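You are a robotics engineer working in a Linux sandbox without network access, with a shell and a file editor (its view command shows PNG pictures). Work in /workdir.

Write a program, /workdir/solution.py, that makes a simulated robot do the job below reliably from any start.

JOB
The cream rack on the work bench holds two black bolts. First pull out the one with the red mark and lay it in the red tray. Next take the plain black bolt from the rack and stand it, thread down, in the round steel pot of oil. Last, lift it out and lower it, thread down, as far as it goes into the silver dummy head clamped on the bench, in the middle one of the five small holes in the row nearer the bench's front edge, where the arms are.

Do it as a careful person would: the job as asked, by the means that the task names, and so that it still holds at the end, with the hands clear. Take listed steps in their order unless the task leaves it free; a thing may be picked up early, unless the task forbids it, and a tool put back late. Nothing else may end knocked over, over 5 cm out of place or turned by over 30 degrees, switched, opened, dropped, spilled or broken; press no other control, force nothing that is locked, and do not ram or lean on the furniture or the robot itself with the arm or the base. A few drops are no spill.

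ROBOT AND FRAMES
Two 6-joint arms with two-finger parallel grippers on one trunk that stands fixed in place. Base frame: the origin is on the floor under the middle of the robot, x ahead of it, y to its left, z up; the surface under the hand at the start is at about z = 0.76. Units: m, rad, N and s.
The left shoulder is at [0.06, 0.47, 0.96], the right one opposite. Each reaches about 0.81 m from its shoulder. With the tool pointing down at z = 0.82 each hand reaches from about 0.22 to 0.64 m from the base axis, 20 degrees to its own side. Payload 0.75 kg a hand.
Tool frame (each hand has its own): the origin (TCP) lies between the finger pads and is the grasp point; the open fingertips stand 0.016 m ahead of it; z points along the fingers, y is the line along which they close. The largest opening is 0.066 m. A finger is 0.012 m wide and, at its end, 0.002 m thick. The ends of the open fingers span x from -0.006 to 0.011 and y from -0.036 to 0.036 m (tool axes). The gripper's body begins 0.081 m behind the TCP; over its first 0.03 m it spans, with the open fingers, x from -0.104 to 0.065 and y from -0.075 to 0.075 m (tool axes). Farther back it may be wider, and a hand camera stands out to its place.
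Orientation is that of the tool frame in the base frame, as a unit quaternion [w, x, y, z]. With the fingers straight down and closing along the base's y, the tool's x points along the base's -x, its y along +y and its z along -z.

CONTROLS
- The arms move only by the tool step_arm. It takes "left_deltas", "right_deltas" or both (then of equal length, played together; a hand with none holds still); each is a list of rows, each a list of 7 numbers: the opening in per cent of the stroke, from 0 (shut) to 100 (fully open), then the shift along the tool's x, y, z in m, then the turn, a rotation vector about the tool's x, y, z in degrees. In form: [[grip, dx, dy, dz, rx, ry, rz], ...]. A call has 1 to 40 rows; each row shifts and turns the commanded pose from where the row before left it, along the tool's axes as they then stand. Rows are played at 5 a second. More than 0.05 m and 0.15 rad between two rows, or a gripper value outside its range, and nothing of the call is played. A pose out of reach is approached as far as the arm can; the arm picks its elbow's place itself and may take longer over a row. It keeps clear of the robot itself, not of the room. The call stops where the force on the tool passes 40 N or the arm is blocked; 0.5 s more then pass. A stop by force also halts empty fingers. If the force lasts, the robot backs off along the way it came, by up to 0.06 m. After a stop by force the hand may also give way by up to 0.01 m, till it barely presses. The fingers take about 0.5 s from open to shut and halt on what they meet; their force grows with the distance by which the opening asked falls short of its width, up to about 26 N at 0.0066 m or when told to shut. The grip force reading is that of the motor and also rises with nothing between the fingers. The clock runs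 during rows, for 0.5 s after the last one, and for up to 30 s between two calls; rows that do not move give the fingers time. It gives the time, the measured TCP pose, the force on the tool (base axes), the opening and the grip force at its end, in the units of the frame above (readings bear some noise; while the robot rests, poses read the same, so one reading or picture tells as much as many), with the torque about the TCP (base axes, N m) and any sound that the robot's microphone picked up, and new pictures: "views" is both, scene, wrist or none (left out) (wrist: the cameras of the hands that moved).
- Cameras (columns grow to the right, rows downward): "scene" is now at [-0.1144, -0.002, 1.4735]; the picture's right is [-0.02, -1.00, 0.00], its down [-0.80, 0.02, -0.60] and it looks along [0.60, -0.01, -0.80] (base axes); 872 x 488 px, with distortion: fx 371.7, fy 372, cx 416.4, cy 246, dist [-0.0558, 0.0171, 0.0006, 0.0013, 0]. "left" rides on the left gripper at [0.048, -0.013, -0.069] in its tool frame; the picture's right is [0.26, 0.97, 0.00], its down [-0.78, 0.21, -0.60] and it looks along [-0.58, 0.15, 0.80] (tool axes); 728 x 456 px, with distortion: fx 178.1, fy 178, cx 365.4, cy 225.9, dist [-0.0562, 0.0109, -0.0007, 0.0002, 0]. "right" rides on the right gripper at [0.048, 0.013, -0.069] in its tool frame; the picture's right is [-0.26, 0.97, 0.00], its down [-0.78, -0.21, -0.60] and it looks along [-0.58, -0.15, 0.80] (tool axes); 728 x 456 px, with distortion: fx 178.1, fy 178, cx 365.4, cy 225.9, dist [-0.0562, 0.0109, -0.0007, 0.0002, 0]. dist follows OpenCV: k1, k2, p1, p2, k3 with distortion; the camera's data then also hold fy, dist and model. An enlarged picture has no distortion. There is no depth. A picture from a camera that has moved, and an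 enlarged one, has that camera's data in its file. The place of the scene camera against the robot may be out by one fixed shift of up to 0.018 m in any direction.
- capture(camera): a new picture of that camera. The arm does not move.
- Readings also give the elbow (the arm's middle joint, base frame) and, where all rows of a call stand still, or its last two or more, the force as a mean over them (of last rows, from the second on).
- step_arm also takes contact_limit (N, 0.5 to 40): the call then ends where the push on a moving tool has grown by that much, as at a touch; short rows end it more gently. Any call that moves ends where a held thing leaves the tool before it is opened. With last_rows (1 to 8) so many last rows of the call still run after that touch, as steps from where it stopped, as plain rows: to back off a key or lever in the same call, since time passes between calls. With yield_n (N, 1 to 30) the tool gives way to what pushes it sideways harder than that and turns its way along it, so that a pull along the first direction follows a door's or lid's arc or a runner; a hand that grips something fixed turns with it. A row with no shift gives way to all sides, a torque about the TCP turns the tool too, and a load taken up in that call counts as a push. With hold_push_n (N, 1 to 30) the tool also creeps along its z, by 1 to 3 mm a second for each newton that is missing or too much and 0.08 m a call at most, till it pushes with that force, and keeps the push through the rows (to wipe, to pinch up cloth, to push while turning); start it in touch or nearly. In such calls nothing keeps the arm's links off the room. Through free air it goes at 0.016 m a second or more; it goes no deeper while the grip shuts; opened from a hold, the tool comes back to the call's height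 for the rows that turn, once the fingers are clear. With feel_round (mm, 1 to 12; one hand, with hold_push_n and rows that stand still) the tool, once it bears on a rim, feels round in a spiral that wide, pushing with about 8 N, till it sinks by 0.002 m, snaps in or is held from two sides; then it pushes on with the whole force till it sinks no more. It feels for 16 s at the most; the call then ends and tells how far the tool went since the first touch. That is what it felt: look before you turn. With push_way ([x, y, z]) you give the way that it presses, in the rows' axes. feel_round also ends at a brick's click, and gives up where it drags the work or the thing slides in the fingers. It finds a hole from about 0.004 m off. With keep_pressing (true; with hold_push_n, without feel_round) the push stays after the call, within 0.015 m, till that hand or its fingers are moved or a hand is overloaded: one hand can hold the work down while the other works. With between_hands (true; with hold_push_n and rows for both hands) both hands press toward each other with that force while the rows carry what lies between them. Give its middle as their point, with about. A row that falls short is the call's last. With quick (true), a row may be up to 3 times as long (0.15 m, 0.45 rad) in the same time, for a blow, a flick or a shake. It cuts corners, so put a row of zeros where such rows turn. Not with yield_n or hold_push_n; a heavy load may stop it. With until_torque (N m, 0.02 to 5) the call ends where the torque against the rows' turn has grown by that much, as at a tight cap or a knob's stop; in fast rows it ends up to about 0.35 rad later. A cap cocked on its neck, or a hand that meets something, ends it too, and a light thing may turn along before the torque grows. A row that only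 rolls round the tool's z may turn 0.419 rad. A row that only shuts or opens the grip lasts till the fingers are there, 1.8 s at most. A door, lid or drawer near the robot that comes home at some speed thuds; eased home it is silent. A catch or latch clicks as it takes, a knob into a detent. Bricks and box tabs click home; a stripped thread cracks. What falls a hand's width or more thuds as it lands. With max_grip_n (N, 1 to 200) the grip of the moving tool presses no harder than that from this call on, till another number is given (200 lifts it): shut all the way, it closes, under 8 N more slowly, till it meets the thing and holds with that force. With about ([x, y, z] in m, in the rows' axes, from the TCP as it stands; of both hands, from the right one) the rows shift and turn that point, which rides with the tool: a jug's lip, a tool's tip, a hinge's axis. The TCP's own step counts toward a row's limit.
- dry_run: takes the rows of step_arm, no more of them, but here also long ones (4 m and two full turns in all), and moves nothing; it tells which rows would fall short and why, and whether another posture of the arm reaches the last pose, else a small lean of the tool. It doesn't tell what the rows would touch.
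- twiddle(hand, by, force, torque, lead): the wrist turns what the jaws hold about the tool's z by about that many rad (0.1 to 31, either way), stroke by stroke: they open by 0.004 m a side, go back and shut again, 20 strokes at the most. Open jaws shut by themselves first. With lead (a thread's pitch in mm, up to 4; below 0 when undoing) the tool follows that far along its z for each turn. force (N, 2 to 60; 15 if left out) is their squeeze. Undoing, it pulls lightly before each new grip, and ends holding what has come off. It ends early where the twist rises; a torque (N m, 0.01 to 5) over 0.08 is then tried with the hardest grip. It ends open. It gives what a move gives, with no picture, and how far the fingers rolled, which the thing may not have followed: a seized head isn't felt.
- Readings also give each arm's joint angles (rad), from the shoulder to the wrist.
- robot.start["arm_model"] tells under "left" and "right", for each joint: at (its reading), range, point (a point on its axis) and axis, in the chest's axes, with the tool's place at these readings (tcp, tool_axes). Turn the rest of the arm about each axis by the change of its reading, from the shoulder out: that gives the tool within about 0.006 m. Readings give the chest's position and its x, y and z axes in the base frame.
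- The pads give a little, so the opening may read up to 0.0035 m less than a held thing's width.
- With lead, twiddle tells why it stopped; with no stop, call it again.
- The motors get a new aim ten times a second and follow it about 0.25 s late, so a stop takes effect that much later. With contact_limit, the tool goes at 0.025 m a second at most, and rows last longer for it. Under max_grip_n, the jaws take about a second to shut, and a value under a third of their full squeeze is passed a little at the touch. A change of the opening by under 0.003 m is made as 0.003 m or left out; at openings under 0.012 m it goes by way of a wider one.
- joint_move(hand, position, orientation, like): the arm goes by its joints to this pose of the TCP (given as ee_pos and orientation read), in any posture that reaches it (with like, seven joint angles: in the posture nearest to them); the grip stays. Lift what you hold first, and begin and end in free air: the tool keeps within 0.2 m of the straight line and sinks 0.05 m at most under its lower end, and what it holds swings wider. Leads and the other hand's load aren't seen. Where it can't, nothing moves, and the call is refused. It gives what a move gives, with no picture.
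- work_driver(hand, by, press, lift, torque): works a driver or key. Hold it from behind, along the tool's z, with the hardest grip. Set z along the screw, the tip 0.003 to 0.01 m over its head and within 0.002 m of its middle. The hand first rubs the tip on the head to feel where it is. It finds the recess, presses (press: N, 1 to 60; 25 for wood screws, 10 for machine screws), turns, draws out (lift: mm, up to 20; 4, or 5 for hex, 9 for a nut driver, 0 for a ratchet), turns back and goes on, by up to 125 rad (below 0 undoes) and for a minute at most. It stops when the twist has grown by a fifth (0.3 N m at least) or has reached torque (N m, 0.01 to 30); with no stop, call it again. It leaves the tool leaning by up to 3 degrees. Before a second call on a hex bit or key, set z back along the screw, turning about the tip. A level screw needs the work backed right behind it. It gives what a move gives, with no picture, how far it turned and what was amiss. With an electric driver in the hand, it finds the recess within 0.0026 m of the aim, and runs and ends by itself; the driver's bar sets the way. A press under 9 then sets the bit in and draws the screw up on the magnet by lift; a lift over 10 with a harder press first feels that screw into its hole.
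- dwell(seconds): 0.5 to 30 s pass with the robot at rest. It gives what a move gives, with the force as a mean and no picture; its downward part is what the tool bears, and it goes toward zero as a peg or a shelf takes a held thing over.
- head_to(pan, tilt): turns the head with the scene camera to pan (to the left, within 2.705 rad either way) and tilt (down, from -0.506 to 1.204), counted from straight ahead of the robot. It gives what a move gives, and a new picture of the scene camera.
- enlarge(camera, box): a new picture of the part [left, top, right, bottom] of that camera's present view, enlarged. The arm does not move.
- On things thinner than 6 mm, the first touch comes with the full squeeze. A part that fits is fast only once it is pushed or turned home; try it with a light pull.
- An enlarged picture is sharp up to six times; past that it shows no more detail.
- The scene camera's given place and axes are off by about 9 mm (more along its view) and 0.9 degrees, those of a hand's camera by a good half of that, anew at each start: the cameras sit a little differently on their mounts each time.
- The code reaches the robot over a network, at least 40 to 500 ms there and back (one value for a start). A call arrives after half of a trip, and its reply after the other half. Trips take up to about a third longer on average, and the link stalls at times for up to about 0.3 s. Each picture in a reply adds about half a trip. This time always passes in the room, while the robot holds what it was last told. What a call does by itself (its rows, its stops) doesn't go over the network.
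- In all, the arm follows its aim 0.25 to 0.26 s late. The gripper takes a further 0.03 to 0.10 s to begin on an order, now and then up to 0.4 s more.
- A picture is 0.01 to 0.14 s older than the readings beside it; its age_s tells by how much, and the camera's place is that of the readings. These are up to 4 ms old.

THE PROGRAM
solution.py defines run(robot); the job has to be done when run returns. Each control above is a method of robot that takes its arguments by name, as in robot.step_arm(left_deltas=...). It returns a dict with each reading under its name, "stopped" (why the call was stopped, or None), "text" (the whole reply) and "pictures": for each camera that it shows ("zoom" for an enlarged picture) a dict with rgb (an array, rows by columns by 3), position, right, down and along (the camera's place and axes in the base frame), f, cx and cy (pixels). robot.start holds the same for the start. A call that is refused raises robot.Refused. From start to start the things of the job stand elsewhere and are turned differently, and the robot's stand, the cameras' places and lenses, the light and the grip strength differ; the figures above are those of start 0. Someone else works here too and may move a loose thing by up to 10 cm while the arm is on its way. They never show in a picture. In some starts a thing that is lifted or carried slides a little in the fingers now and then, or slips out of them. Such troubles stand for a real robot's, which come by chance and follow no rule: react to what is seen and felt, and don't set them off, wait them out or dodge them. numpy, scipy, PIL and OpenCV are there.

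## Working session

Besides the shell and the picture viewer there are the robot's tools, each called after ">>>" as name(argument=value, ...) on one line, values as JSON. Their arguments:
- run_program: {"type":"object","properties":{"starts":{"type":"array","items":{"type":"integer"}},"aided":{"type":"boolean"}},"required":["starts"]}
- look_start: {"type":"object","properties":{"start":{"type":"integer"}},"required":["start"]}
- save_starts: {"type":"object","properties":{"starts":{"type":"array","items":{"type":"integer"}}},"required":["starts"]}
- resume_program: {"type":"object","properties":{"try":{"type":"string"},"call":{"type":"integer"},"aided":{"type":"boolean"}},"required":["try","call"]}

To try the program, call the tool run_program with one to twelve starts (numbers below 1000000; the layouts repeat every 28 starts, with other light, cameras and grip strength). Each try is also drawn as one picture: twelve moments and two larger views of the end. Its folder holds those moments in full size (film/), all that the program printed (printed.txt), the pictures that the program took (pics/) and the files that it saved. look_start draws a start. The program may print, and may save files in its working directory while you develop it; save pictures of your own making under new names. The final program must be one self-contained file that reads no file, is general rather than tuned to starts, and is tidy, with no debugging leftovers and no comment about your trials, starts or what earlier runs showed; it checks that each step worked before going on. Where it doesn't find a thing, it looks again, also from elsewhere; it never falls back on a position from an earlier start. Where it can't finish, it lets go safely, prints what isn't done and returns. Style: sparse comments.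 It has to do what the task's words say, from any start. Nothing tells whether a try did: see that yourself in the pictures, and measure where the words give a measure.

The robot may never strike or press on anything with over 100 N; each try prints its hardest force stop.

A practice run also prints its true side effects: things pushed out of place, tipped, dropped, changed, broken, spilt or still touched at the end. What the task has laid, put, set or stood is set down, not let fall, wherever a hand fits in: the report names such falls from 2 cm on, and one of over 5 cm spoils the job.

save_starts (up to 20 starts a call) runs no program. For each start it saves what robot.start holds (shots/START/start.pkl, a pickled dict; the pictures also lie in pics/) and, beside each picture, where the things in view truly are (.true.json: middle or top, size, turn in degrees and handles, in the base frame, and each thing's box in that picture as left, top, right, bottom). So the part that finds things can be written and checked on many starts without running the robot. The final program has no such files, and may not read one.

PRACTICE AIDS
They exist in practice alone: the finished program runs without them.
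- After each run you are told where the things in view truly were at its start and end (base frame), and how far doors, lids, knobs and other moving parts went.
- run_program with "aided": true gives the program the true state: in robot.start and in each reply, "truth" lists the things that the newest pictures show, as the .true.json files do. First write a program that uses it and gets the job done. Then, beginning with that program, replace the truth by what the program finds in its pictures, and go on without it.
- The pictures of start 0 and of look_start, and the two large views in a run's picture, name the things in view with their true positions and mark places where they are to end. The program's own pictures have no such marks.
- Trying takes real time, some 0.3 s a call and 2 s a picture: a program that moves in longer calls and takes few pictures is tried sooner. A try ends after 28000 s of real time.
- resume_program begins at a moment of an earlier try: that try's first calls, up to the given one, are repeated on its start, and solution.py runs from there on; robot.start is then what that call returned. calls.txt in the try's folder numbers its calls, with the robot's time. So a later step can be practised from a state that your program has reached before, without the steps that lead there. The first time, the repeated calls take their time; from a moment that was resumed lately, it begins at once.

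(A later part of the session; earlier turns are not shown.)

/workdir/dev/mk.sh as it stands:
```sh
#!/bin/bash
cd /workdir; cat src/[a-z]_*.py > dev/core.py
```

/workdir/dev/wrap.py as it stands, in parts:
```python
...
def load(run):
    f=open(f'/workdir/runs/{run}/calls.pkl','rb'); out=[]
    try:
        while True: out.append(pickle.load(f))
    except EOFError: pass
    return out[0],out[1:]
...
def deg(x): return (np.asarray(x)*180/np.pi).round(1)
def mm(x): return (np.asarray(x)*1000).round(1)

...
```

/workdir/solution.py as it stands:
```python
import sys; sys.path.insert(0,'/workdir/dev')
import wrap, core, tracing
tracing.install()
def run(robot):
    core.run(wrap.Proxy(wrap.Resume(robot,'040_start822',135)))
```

>>> resume_program(try="040_start822", call=135, aided=true)

```text
start 822: the program ran to its end; ended at 622 s after 158 calls; force stops 0; side effects: none; picture: runs/044_start822/film.png
truly, at the start (base frame, m): red-marked reject bolt middle [0.55, -0.312, 0.837], turned 48.0 degrees; reject tray top [0.327, 0.067, 0.764], turned -105.0 degrees; head bolt middle [0.5, -0.268, 0.837], turned -90.0 degrees; steel oil pot middle [0.42, -0.184, 0.79], turned 8.0 degrees; red parts tray middle [0.327, 0.067, 0.78], turned -105.0 degrees; dummy head on the bench middle [0.63, 0.033, 0.843], turned -90.0 degrees; black run-in button middle [0.515, -0.403, 0.836], slid to -0.0 (shut 0.0, open 0.004); green run-out button middle [0.515, -0.463, 0.836], slid to -0.0 (shut 0.0, open 0.004); probe tool zero button middle [0.518, 0.403, 1.016], slid to -0.0 (shut 0.0, open 0.004)
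truly, at the end (base frame, m): red-marked reject bolt middle [0.325, 0.069, 0.771], turned -173.0 degrees; reject tray top [0.327, 0.067, 0.764], turned -105.0 degrees; head bolt middle [0.582, 0.045, 0.843], turned -35.0 degrees; steel oil pot middle [0.42, -0.184, 0.79], turned 8.0 degrees; probe tool zero button middle [0.518, 0.403, 1.016], slid to -0.0 (shut 0.0, open 0.004); probe tool slide switch middle [0.518, 0.447, 1.016], slid to 0.0 (shut 0.0, open 0.012); multi-probe tool middle [0.531, 0.535, 0.973], turned -90.0 degrees; right seat foot middle [0.52, 0.391, 0.89], slid to -0.0 (shut 0.0, open 0.003); fourth probe middle [0.52, 0.439, 0.845], slid to -0.0 (shut 0.0, open 0.014); black run-in button middle [0.515, -0.403, 0.836], slid to -0.0 (shut 0.0, open 0.004); green run-out button middle [0.515, -0.463, 0.836], slid to -0.0 (shut 0.0, open 0.004); fifth probe middle [0.52, 0.343, 0.845], slid to -0.0 (shut 0.0, open 0.014); third probe middle [0.52, 0.535, 0.845], slid to -0.0 (shut 0.0, open 0.014); second probe middle [0.52, 0.631, 0.845], slid to -0.0 (shut 0.0, open 0.014); left seat foot middle [0.52, 0.679, 0.89], slid to -0.0 (shut 0.0, open 0.003); main switch middle [0.655, -0.433, 0.844], turned to 90.0 degrees (shut 0.0, open 90.0)
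truly, parts that move: black run-in button slides from 0 (shut) to 4 (open) mm: -0 at the start, -0 to -0 on the way, -0 at the end; green run-out button slides from 0 (shut) to 4 (open) mm: -0 at the start, -0 to -0 on the way, -0 at the end; probe tool zero button slides from 0 (shut) to 4 (open) mm: -0 at the start, -0 to -0 on the way, -0 at the end; probe tool slide switch slides from 0 (shut) to 12 (open) mm: 0 at the start, 0 to 0 on the way, 0 at the end; right seat foot slides from 0 (shut) to 3 (open) mm: -0 at the start, -0 to -0 on the way, -0 at the end; main switch turns from 0 (shut) to 90 (open) degrees: 90 at the start, 90 to 90 on the way, 90 at the end; fourth probe slides from 0 (shut) to 14 (open) mm: -0 at the start, -0 to -0 on the way, -0 at the end; fifth probe slides from 0 (shut) to 14 (open) mm: -0 at the start, -0 to -0 on the way, -0 at the end
Trouble: the plain bolt leans on a finger
Trouble: the plain bolt does not show where it was let go
Done
```

```bash
cd /workdir; sed -n '69,200p' runs/044_start822/log.txt | cut -c1-230
```

```text
#133 measure True [13.2 31. ] plain centre [ 413.8 -186.3  846.4] tilt 0.8 [-0.6 -0.5] grip h 97.5 slant 35.7 ahead 0.8 y 0.1 truth(#133) [ 418. -186.  847.] tilt 0
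#134    glide right [ 415.3 -187.5  860.8] miss [ 0.6 -0.2  1.3] [ 0.5 -0.1  0.1] tip miss [0.7 0.6 1.4] F [-11.  -6.   4.] 
#135   grip right 0.017 -> 0.0166
#139 measure True [13.9 31. ] plain centre [ 418.2 -191.1  835. ] tilt 4.6 [ 2.8 -3.6] truth(#139) [ 422. -192.  835.] tilt 5
#140   grip right 0 -> 0.0064
TROUBLE the plain bolt leans on a finger
#141    glide right [ 417.9 -189.5  940.9] miss [ 1.2 -1.4 -2.9] [-0.3 -0.  -0.2] tip miss [ 1.2 -1.9 -2.8] F [ -1.  -0. -10.] 
#142 found tray [322.8  67.3] 74.4 [(142, [0.327, 0.067, 0.78], -105.0)]
#143 found pot [ 413.5 -187.1] 0.0 [(143, [0.42, -0.184, 0.79], 8.0)]
#145 measure True [14.3 25. ] red-marked centre [321.4  68.6 771.1] tilt 88.1 [  0.3 -57.3] truth(#145) [325.  69. 771.] tilt 88
#145 == stand_in_pot t 328.9
#147   travel right [  18.   22.   98.   56.   73. -112.] [ 411. -185.  950.]
#150 measure True [19.6 29. ] plain centre [ 413.7 -192.1  924.9] tilt 3.2 [-1.   3.1] grip h 97.2 slant 34.1 ahead -5.3 y 0.3 truth(#150) [ 419. -193.  925.] tilt 3
#151 found pot [ 413.6 -187.1] 0.0 [(151, [0.42, -0.184, 0.79], 8.0)]
#152    glide right [ 412.  -183.   884.9] miss [ 0.5 -1.9 -1.2] [-0.5 -0.1 -0.3] tip miss [ 0.6 -2.8 -1.2] F [-2.  0.  4.] 
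#153    ease right [ 411.9 -182.   874. ] miss [ 0.4 -0.9  0.8] [-0.  -0.1  0.1] tip miss [ 0.6 -1.   0.8] F [2. 1. 4.] 
#156 measure True [15.9 29. ] plain centre [ 413.4 -188.7  847.1] tilt 0.4 [-0.1  0.4] grip h 97.6 slant 33.7 ahead -5.5 y 0.7 truth(#156) [ 418. -190.  848.] tilt 1
#157    glide right [ 411.  -180.6  860.9] miss [-0.7  0.2  1.3] [0.2 0.2 0. ] tip miss [-0.9  0.5  1.3] F [-4. -2.  4.] 
#158   grip right 0.017 -> 0.0176
#162 measure False [ 7.2 26. ] plain centre [ 412.6 -186.7  835. ] tilt 0.0 [0. 0.] truth(#162) [ 406. -155.  823.] tilt 69
#163   grip right 0.028 -> 0.0275
#164    glide right [ 425.9 -219.7  889.4] miss [ 0.3 -0.3  2.6] [-0.2 -0.2  0.2]  F [-3.  1. -9.] 
#168   travel right [ 12. -30. 110.   0.  89.   0.] [ 286. -422. 1099.]
#175   grip right 0.066 -> 0.0659
#177   travel right [39.  4. 91.  0. 76.  0.] [ 378. -216. 1036.]
#181   travel right [ 12. -30. 111.  -0.  89.   0.] [ 286. -422. 1099.]
#181 found pot [ 416.8 -183.1] 0.0 [(179, [0.42, -0.183, 0.79], 8.0)]
#184 measure False [ 4.3 25. ] plain centre [ 412.6 -186.7  835. ] tilt 0.0 [0. 0.] truth(#184) [ 406. -155.  823.] tilt 69
#185 measure False [ 7.1 46. ] plain centre [ 412.6 -186.7  835. ] tilt 0.0 [0. 0.] truth(#185) [ 406. -155.  823.] tilt 69
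TROUBLE the plain bolt does not show where it was let go
#186 found tray [322.9  67.3] 74.5 [(179, [0.327, 0.067, 0.78], -105.0)]
#195   grip right 0.066 -> 0.0659
#197   travel right [39.  5. 89. -0. 76.  0.] [ 382. -212. 1035.]
#201   travel right [ 12. -30. 110.  -0.  89.   0.] [ 286. -422. 1099.]
#201 found pot [ 417.2 -182.8] 0.0 [(199, [0.42, -0.183, 0.79], 8.0)]
#203 measure True [14.3 25. ] red-marked centre [321.5  68.7 771.1] tilt 88.1 [  0.3 -57.3] truth(#203) [325.  69. 771.] tilt 88
#203 == search plain centre [ 412.6 -186.7  835. ] tilt 0.0 [0. 0.]
#206   grip right 0.066 -> 0.0659
#208   travel right [39.  8. 93.  0. 69. -0.] [ 391. -205.  997.]
#212   travel right [ 12. -30. 111.   0.  89.   0.] [ 286. -423. 1098.]
  fit_fallen ['scene', 'right'] [36.4 61.1] [[429.0, -215.0, 798.0], [375.0, -93.0, 848.0]]
#212 searched plain centre [ 402.1 -154.   822.6] tilt 69.4 [-21.7  49.1] truth(#210) [ 406. -155.  823.] tilt 69
#212 == stand_in_pot t 454.2
#212 == pick_up t 454.2
#212 seize right cost 5.0 h 110.3 slant 35.0 az -95.5 [ 51.  43.  69.  -9.  83. -66.]
#213   grip right 0.028 -> 0.0282
#215   travel right [ 51.  42.  60.  -9.  91. -63.] [ 390. -107.  889.]
#218 measure True [30.4 50. ] plain centre [ 401.3 -154.6  824. ] tilt 69.3 [-21.5  49.1] truth(#218) [ 406. -155.  823.] tilt 69
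#219    ease right [ 389.  -110.9  880.1] miss [ 0.2 -0.6  0.9] [-0.1 -0.4 -0.5]  F [1. 2. 5.] 
#220    glide right [ 387.7 -121.8  840.4] miss [ 0.2 -0.  -0.5] [-0.1  0.  -0.1]  F [4. 4. 5.] 
#221   grip right 0 -> 0.0086
#221 seized plain centre [ 401.4 -154.6  824. ] tilt 69.3 [-21.3  49.2] grip h 109.3 slant 35.2 ahead 2.1 y -0.0
#222    glide right [ 384.  -113.9  892.2] miss [-0.6  0.9  2. ] [ 0.4 -0.  -0. ] tip miss [-0.7  1.2  1.4] F [-1. -3. -9.] 
#224   travel right [  18.   22.   95.   57.   75. -111.] [ 417. -185.  965.]
#227 measure True [21.4 33. ] plain centre [ 416.5 -181.3  925.6] tilt 0.8 [-0.4  0.7] grip h 110.4 slant 34.6 ahead 3.8 y -0.2 truth(#227) [ 422. -182.  926.] tilt 1
#228 found pot [ 414.3 -186.2] 0.0 [(228, [0.42, -0.184, 0.79], 8.0)]
#229    glide right [ 415.4 -190.8  897.8] miss [-0.5 -0.3 -1.6] [-0.4 -0.1  0.1] tip miss [-0.4 -1.  -1.6] F [4. 1. 4.] 
#230    ease right [ 415.7 -190.   886.7] miss [-0.1  0.6  0.3] [0.3 0.2 0.2] tip miss [-0.5  1.2  0.3] F [2. 1. 4.] 
#231    ease right [ 416.4 -190.3  887. ] miss [0.6 0.3 0.6] [ 0.1  0.  -0.1] tip miss [0.5 0.4 0.6] F [4. 2. 5.] 
#234 measure True [18.5 32. ] plain centre [ 414.2 -186.1  847.4] tilt 0.2 [ 0.2 -0.1] grip h 109.7 slant 34.6 ahead 3.9 y 0.4 truth(#234) [ 419. -187.  847.] tilt 0
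#235    glide right [ 416.3 -190.4  874. ] miss [0.1 0.1 2.2] [ 0.1  0.1 -0.3] tip miss [-0.   0.3  2.2] F [-0. -2.  7.] 
#236   grip right 0.017 -> 0.0166
#240 measure True [15.7 31. ] plain centre [ 415.  -186.4  835.1] tilt 0.3 [-0.3  0.1] truth(#240) [ 419. -186.  835.] tilt 0
#241   grip right 0.028 -> 0.0278
#242    glide right [ 429.2 -228.8  899.3] miss [0.1 0.8 0.6] [0.1 0.2 0.1]  F [-3.  1. -9.] 
#243 found pot [ 414.  -185.8] 0.0 [(243, [0.42, -0.184, 0.79], 8.0)]
#246 measure True [20.7 40.1] plain centre [ 414.7 -186.3  834.6] tilt 0.8 [-0.7  0.4] truth(#246) [ 419. -186.  835.] tilt 0
#246 == set_in_head t 516.1
#246 == pick_up t 516.1
#248   travel right [ 12. -29. 110.  -0.  89.   0.] [ 287. -422. 1098.]
#248 seize left cost 8.9 h 114.6 slant 35.0 az -59.7 [-62.  58.  48.   6.  19.  -7.]
#249   grip left 0.028 -> 0.0282
#251   travel left [-63.  45.  66.   9.  12.  -9.] [ 389. -146.  908.]
#254 measure True [21.5 43. ] plain centre [ 416.  -186.7  834.5] tilt 1.5 [-1.3  0.7] truth(#254) [ 419. -186.  835.] tilt 0
#255    ease left [ 394.4 -151.6  902.7] miss [-0.3  0.2  2.5] [-0.2  0.1 -0.2]  F [-10.  21.   1.] 
#256    glide left [ 411.9 -179.8  878.9] miss [0.3 0.7 1. ] [-0.1 -0.3  0.3]  F [-12.  28.   3.] 
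#257   grip left 0 -> 0.009
#257 seized plain centre [ 416.7 -186.2  834.5] tilt 1.7 [-1.6  0.6] grip h 115.6 slant 34.9 ahead 5.7 y -0.0
#258    glide left [ 411.8 -180.7  968.6] miss [ 0.4 -1.3  5.4] [-0.3  0.1  0. ] tip miss [ 0.2 -1.9  5.4] F [ 0.  1. -9.] 
#260   travel left [-33.  34.  64. -38.  35.  50.] [ 575.   50. 1015.]
#263 measure True [25.8 39. ] plain centre [578.2  45.1 970.7] tilt 1.4 [ 0.6 -1.2] grip h 115.3 slant 33.7 ahead 6.4 y -0.1 truth(#263) [583.  45. 970.] tilt 2
#264    ease left [574.   51.7 989.3] miss [ 0.   0.2 -8.1] [0.6 0.5 0. ] tip miss [-0.9  1.4 -8.2] F [-5.  4.  2.] 
#265    ease left [574.5  52.5 995.5] miss [ 0.5  1.  -1.9] [0.3 0.2 0. ] tip miss [ 0.1  1.6 -1.9] F [ 3. -0.  5.] 
#266    ease left [574.1  51.2 997.8] miss [ 0.1 -0.3  0.4] [-0.   0.1  0.3] tip miss [ 0.  -0.3  0.4] F [ 4. -2.  5.] 
#269   learn scene True
#269   learn left True
#269 measure True [26.1 39. ] plain centre [577.8  44.8 952.9] tilt 0.3 [ 0.3 -0.1] grip h 115.0 slant 33.5 ahead 6.0 y -0.4 truth(#269) [583.  45. 952.] tilt 0
#270    glide left [573.9  49.7 980.8] miss [-0.6 -1.2 -0.2] [ 0.  -0.2 -0.5] tip miss [-0.3 -1.2 -0.2] F [ 4. -2.  5.] 
#271    glide left [573.3  50.3 949.2] miss [-1.1 -0.5  0.1] [-0.1 -0.2 -0.4] tip miss [-0.8 -0.8  0.2] F [ 3. -2.  4.] 
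#272    glide left [573.5  51.5 919. ] miss [-0.9  0.6 -0.1] [ 0.2 -0.4 -0.3] tip miss [-0.2  0.9 -0.1] F [1. 1. 4.] 
#273    glide left [573.4  51.1 891.2] miss [-1.   0.3 -1. ] [-0. -0.  0.] tip miss [-1.   0.3 -1. ] F [-1.  2.  4.] 
#274   grip left 0.028 -> 0.0278
#276   grip left 0.036 -> 0.0358
#277    glide left [552.4  85.  922. ] miss [-0.1 -2.1  3.1] [-0.4 -0.6 -0. ]  F [ 16. -10.  -6.] 
#279   travel left [-12. -29. 111.  -0.  89.  -0.] [ 285.  421. 1098.]
#281 measure True [5.4 7. ] plain centre [578.   44.7 840.4] tilt 0.1 [-0.   0.1] truth(#281) [582.  45. 843.] tilt 0
#282 found tray [322.8  67. ] 74.5 [(269, [0.327, 0.067, 0.78], -105.0)]
#283 found pot [ 415.  -185.6] 0.0 [(283, [0.42, -0.184, 0.79], 8.0)]
#285 measure True [5.4 7. ] plain centre [577.9  44.8 840.4] tilt 0.2 [-0.1  0.1] truth(#285) [582.  45. 843.] tilt 0
#287 measure True [14.3 25. ] red-marked centre [321.5  68.6 771.1] tilt 88.1 [  0.2 -57.3] truth(#287) [325.  69. 771.] tilt 88
#288 found tray [322.9  67. ] 74.5 [(269, [0.327, 0.067, 0.78], -105.0)]
#289 found pot [ 415.  -185.5] 0.0 [(289, [0.42, -0.184, 0.79], 8.0)]
#291 measure True [5.4 7. ] plain centre [577.9  44.7 840.4] tilt 0.2 [-0.2  0.1] truth(#291) [582.  45. 843.] tilt 0
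#293 measure True [14.4 25. ] red-marked centre [321.5  68.6 771.1] tilt 88.1 [  0.2 -57.3] truth(#293) [325.  69. 771.] tilt 88
```

```bash
cd /workdir; cat dev/potx.py dev/pot.sh; cat > tmp/t_rel.py <<'E'
import sys; sys.path.insert(0,'/workdir/dev')
import wrap, numpy as np, glob, re, os
from wrap import mm,deg
from scipy.spatial.transform import Rotation
def rot(r,h):
    w,x,y,z=r[h+'_orientation']; return Rotation.from_quat([x,y,z,w])
for run in sys.argv[1:]:
    st,calls=wrap.load(run)
    calls=[c for c in calls if not isinstance(c[2],tuple)]
    for i,(n,k,r) in enumerate(calls):
        if n!='step_arm': continue
        key=[x for x in k if x.endswith('_deltas')][0]; h=key.split('_')[0]
        if abs(k[key][0][0]-100*0.017/0.066)<0.1 and len(k[key])==3 and calls[i-1][2][h+'_width']<0.013:
            p=calls[i-1][2]; a=calls[i+1][2]
            R=rot(p,h).as_matrix(); f=R[:,2]*[1,1,0]; f/=np.linalg.norm(f); A=np.array([f,np.cross([0,0,1],f),[0,0,1]])
            print(run,i+1,h,'move',mm(A@(np.array(a[h+'_ee_pos'])-p[h+'_ee_pos'])),'turn',deg(A@(rot(a,h)*rot(p,h).inv()).as_rotvec()),'F before',A@p[h+'_contact_force'],'after',A@a[h+'_contact_force'],'w',p[h+'_width'],'dq',deg(np.array(a[h+'_joint angles'])-p[h+'_joint angles']))
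E
python tmp/t_rel.py 044_start822 040_start822 040_start1 040_start204 040_start513
```

```text
import sys; sys.path.insert(0,'/workdir/dev')
import wrap, core, tracing, numpy as np
from core import *
class J(core.Job):
    def tilt(s,tag,arm):
        t=next((x for x in s.robot.capture(camera=arm.hand)['truth'] if x['name']=='head bolt'),None)
        s.line.append('%s %s t%s'%(tag,(np.array(t['centre'])*1000).round().astype(int).tolist(),t['tilt']) if t else tag+' ?')
        return t['tilt'] if t else 99
    def cycles(s,variant,count):
        bolt=s.bolts['plain']
        T=s.carry(bolt,s.pot_goal,lambda:s.find('pot')); arm=bolt.holder
        upright=frame((*s.pot[:2,3],POT_FLOOR-0.002))
        arm.glide(shifted(T,0.025*UP),step=0.008)
        while s.k<count:
            s.steady(bolt,shifted(T,0.012*UP),0.0012)
            s.check_hold(bolt,s.DIPPED); T=refit(T,bolt.in_hand,upright)
            if bolt.lean>1.2*DEG: continue
            arm.glide(T,step=0.003,free=False)
            s.k+=1; s.line=[]; hand=bolt.in_hand
            s.tilt('down',arm)
            last=variant(s,bolt,arm)
            bolt.rest=frame((*bolt.pose[:2,3],POT_FLOOR))
            wrap.log('CYCLE #%d'%s.robot.n,'FELL' if last>3 else 'ok',' | '.join(s.line))
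            if last>3: bolt.lost=True; raise Trouble('fell')
            arm.grip(OPENING); G=refit(T,hand,bolt.rest)
            arm.ease(backed(G,0.04),backed(G,0.03)); arm.glide(G); s.clamp(bolt,arm)
            arm.glide(shifted(arm.tool,0.025*UP),step=0.008)
            T=refit(T,bolt.in_hand,upright)
def go(robot,variant,count):
    tracing.install(); core.print=lambda *a:None
    job=J(wrap.Proxy(robot)); job.k=0
    job.persist(job.prepare)
    job.persist(job.lay_in_tray,'red-marked',job.in_tray)
    for _ in range(3):
        if job.persist(lambda:job.cycles(variant,count),'plain',lambda b:False,job.k==0): break
#!/bin/bash
cd /workdir; bash dev/mk.sh
cat > solution.py <<G
import sys; sys.path.insert(0,'/workdir/dev')
import wrap, core, tracing, numpy as np
tracing.install()
class J(core.Job):
    k=0
    def release(s,bolt,opening=core.OPENING):
        if opening==0.017: s.k+=1; opening=$2[s.k%len($2)]; wrap.log('CAGE',opening)
        super().release(bolt,opening)
def run(robot):
    core.print=lambda *a:None
    job=J(wrap.Proxy(robot))
    job.persist(job.prepare)
    job.persist(job.lay_in_tray,'red-marked',job.in_tray)
    for _ in range($1):
        if not job.persist(job.stand_in_pot,'plain',job.in_pot): break
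G
044_start822 135 right move [ 1.5 -1.5 -0.5] turn [-0.1 -0.1 -0.2] F before [-10.2976   7.2041   4.2   ] after [-2.001   0.7182  1.4   ] w 0.009 dq [ 0.   0.3  0.  -0.3  0.4  0.  -0.4]
044_start822 158 right move [ 0.1 -0.3 -1.2] turn [0.1 0.1 0. ] F before [-0.7287  4.5485  4.5   ] after [-0.3781  8.5356  3.8   ] w 0.0054 dq [ 0.   0.2  0.  -0.1  0.1  0.   0. ]
044_start822 236 right move [-0.1  0.4 -2.5] turn [-0.1 -0.1  0.3] F before [-1.3381  0.7413  6.8   ] after [-0.5288 -0.6711  4.1   ] w 0.009 dq [ 0.   0.3  0.   0.1  0.1 -0.1 -0.5]
040_start822 135 right move [ 1.1 -1.3  0.4] turn [-0.2 -0.2 -0.2] F before [-10.2976   7.2041   4.2   ] after [-4.1386  3.5344  3.2   ] w 0.009 dq [ 0.   0.1  0.  -0.1  0.5  0.  -0.4]
040_start1 130 right move [-1.1 -0.8 -0.8] turn [ 0.1  0.1 -0.5] F before [3.9619 0.4044 8.7   ] after [ 0.3433 -2.0524  3.    ] w 0.0086 dq [ 0.1  0.   0.   0.2  0.7  0.1 -0.2]
040_start204 140 right move [ 1.  -0.4 -0.7] turn [-0.  -0.1 -0.1] F before [-7.3636  5.8126  9.1   ] after [-3.8967  4.2126  6.4   ] w 0.0087 dq [ 0.2  0.3  0.  -0.1  0.4 -0.1 -0.3]
040_start513 122 right move [-0.1  0.  -0.1] turn [-0.2  0.   0.1] F before [ 3.9925 -0.4899  7.4   ] after [ 1.5591 -1.6641 -0.2   ] w 0.0086 dq [ 0.   0.   0.   0.   0.1  0.  -0.2]
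```

```bash
cd /workdir; ls -la runs/*/calls.pkl | awk '{print $5/1e6, $9}' | tail -70 | tr '\n' ';'; df -h /workdir | tail -1
```

```text
44.5166 runs/006_start6/calls.pkl;3.64063 runs/007_start6/calls.pkl;24.0571 runs/008_start0/calls.pkl;26.1609 runs/009_start0/calls.pkl;24.0613 runs/010_start0/calls.pkl;24.0976 runs/011_start0/calls.pkl;18.6151 runs/012_start0/calls.pkl;24.2113 runs/013_start0/calls.pkl;24.2046 runs/014_start0/calls.pkl;42.0908 runs/015_start0/calls.pkl;44.3992 runs/016_start0/calls.pkl;59.0847 runs/017_start0/calls.pkl;42.2513 runs/018_start0/calls.pkl;49.2033 runs/019_start0/calls.pkl;43.3777 runs/020_start0/calls.pkl;55.0104 runs/021_start1/calls.pkl;91.0546 runs/021_start2/calls.pkl;59.608 runs/021_start3/calls.pkl;46.8889 runs/021_start4/calls.pkl;61.5999 runs/022_start2/calls.pkl;81.3371 runs/022_start5/calls.pkl;59.0639 runs/022_start6/calls.pkl;55.5271 runs/022_start7/calls.pkl;126.623 runs/023_start10/calls.pkl;65.4352 runs/023_start11/calls.pkl;65.0145 runs/023_start12/calls.pkl;53.4309 runs/023_start13/calls.pkl;66.2097 runs/023_start8/calls.pkl;72.8705 runs/023_start9/calls.pkl;75.5416 runs/024_start10/calls.pkl;62.9729 runs/024_start14/calls.pkl;61.7538 runs/024_start15/calls.pkl;54.8194 runs/024_start16/calls.pkl;59.4561 runs/024_start17/calls.pkl;57.1268 runs/024_start9/calls.pkl;74.5788 runs/028_start18/calls.pkl;92.9242 runs/028_start19/calls.pkl;106.977 runs/028_start20/calls.pkl;76.9164 runs/028_start21/calls.pkl;104.371 runs/029_start18/calls.pkl;88.544 runs/029_start21/calls.pkl;147.103 runs/029_start22/calls.pkl;86.2039 runs/029_start23/calls.pkl;195.034 runs/029_start24/calls.pkl;90.942 runs/029_start25/calls.pkl;151.968 runs/033_start10/calls.pkl;119.297 runs/033_start18/calls.pkl;213.465 runs/033_start27/calls.pkl;327.489 runs/036_start10/calls.pkl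;306.249 runs/036_start18/calls.pkl;386.093 runs/036_start22/calls.pkl;288.894 runs/036_start27/calls.pkl;265.125 runs/037_start18/calls.pkl;69.646 runs/039_start1131/calls.pkl;71.9446 runs/039_start204/calls.pkl;90.4308 runs/039_start513/calls.pkl;89.3819 runs/039_start822/calls.pkl;73.1829 runs/040_start1/calls.pkl;73.2418 runs/040_start204/calls.pkl;67.3641 runs/040_start513/calls.pkl;132.857 runs/040_start822/calls.pkl;127.896 runs/044_start822/calls.pkl;/dev/vda        252G   17G   65G  21% /
```

```bash
cd /workdir; cat > tmp/t_rel2.py <<'E'
import sys; sys.path.insert(0,'/workdir/dev')
import wrap, numpy as np, glob, re, os
from wrap import mm,deg
from scipy.spatial.transform import Rotation
def rot(r,h):
    w,x,y,z=r[h+'_orientation']; return Rotation.from_quat([x,y,z,w])
def tr(r):
    return next((x for x in r.get('truth',[]) if x['name']=='head bolt'),None)
for f in sorted(glob.glob('/workdir/runs/*/calls.pkl')):
    run=f.split('/')[-2]
    if run<'021': continue
    st,calls=wrap.load(run)
    calls=[c for c in calls if not isinstance(c[2],tuple)]
    last=None
    for i,(n,k,r) in enumerate(calls):
        t=tr(r)
        if t: last=t
        if n!='step_arm': continue
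        key=[x for x in k if x.endswith('_deltas')][0]; h=key.split('_')[0]
        p=calls[i-1][2]
        if k[key][0][0]>5 and not np.any(np.array(k[key])[:,1:]) and p[h+'_width']<0.013 and last and last['tilt']<4 and 0.83<last['centre'][2]<0.852 and last['centre'][0]<0.47 and i+2<len(calls):
            a=r
            R=rot(p,h).as_matrix(); f=R[:,2]*[1,1,0]; f/=np.linalg.norm(f); A=np.array([f,np.cross([0,0,1],f),[0,0,1]])
            nxt=[tr(c[2]) for c in calls[i+1:i+12] if tr(c[2])]
            print(run,i+1,h[0],'o%.0f'%(k[key][0][0]*.66),'move',mm(A@(np.array(a[h+'_ee_pos'])-p[h+'_ee_pos'])),'dF',(A@(np.array(p[h+'_contact_force'])-a[h+'_contact_force'])).round(),'w',p[h+'_width'],'z%.0f'%(1000*p[h+'_ee_pos'][2]),'tilt',last['tilt'],[x['tilt'] for x in nxt][:4],'FELL' if nxt and max(x['tilt'] for x in nxt[:3])>3 else '',flush=True)
E
python tmp/t_rel2.py
```

```text
Traceback (most recent call last):
  File "/workdir/tmp/t_rel2.py", line 21, in <module>
    if k[key][0][0]>5 and not np.any(np.array(k[key])[:,1:]) and p[h+'_width']<0.013 and last and last['tilt']<4 and 0.83<last['centre'][2]<0.852 and last['centre'][0]<0.47 and i+2<len(calls):
                                                                 ~^^^^^^^^^^^^
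KeyError: 'right_width'
```

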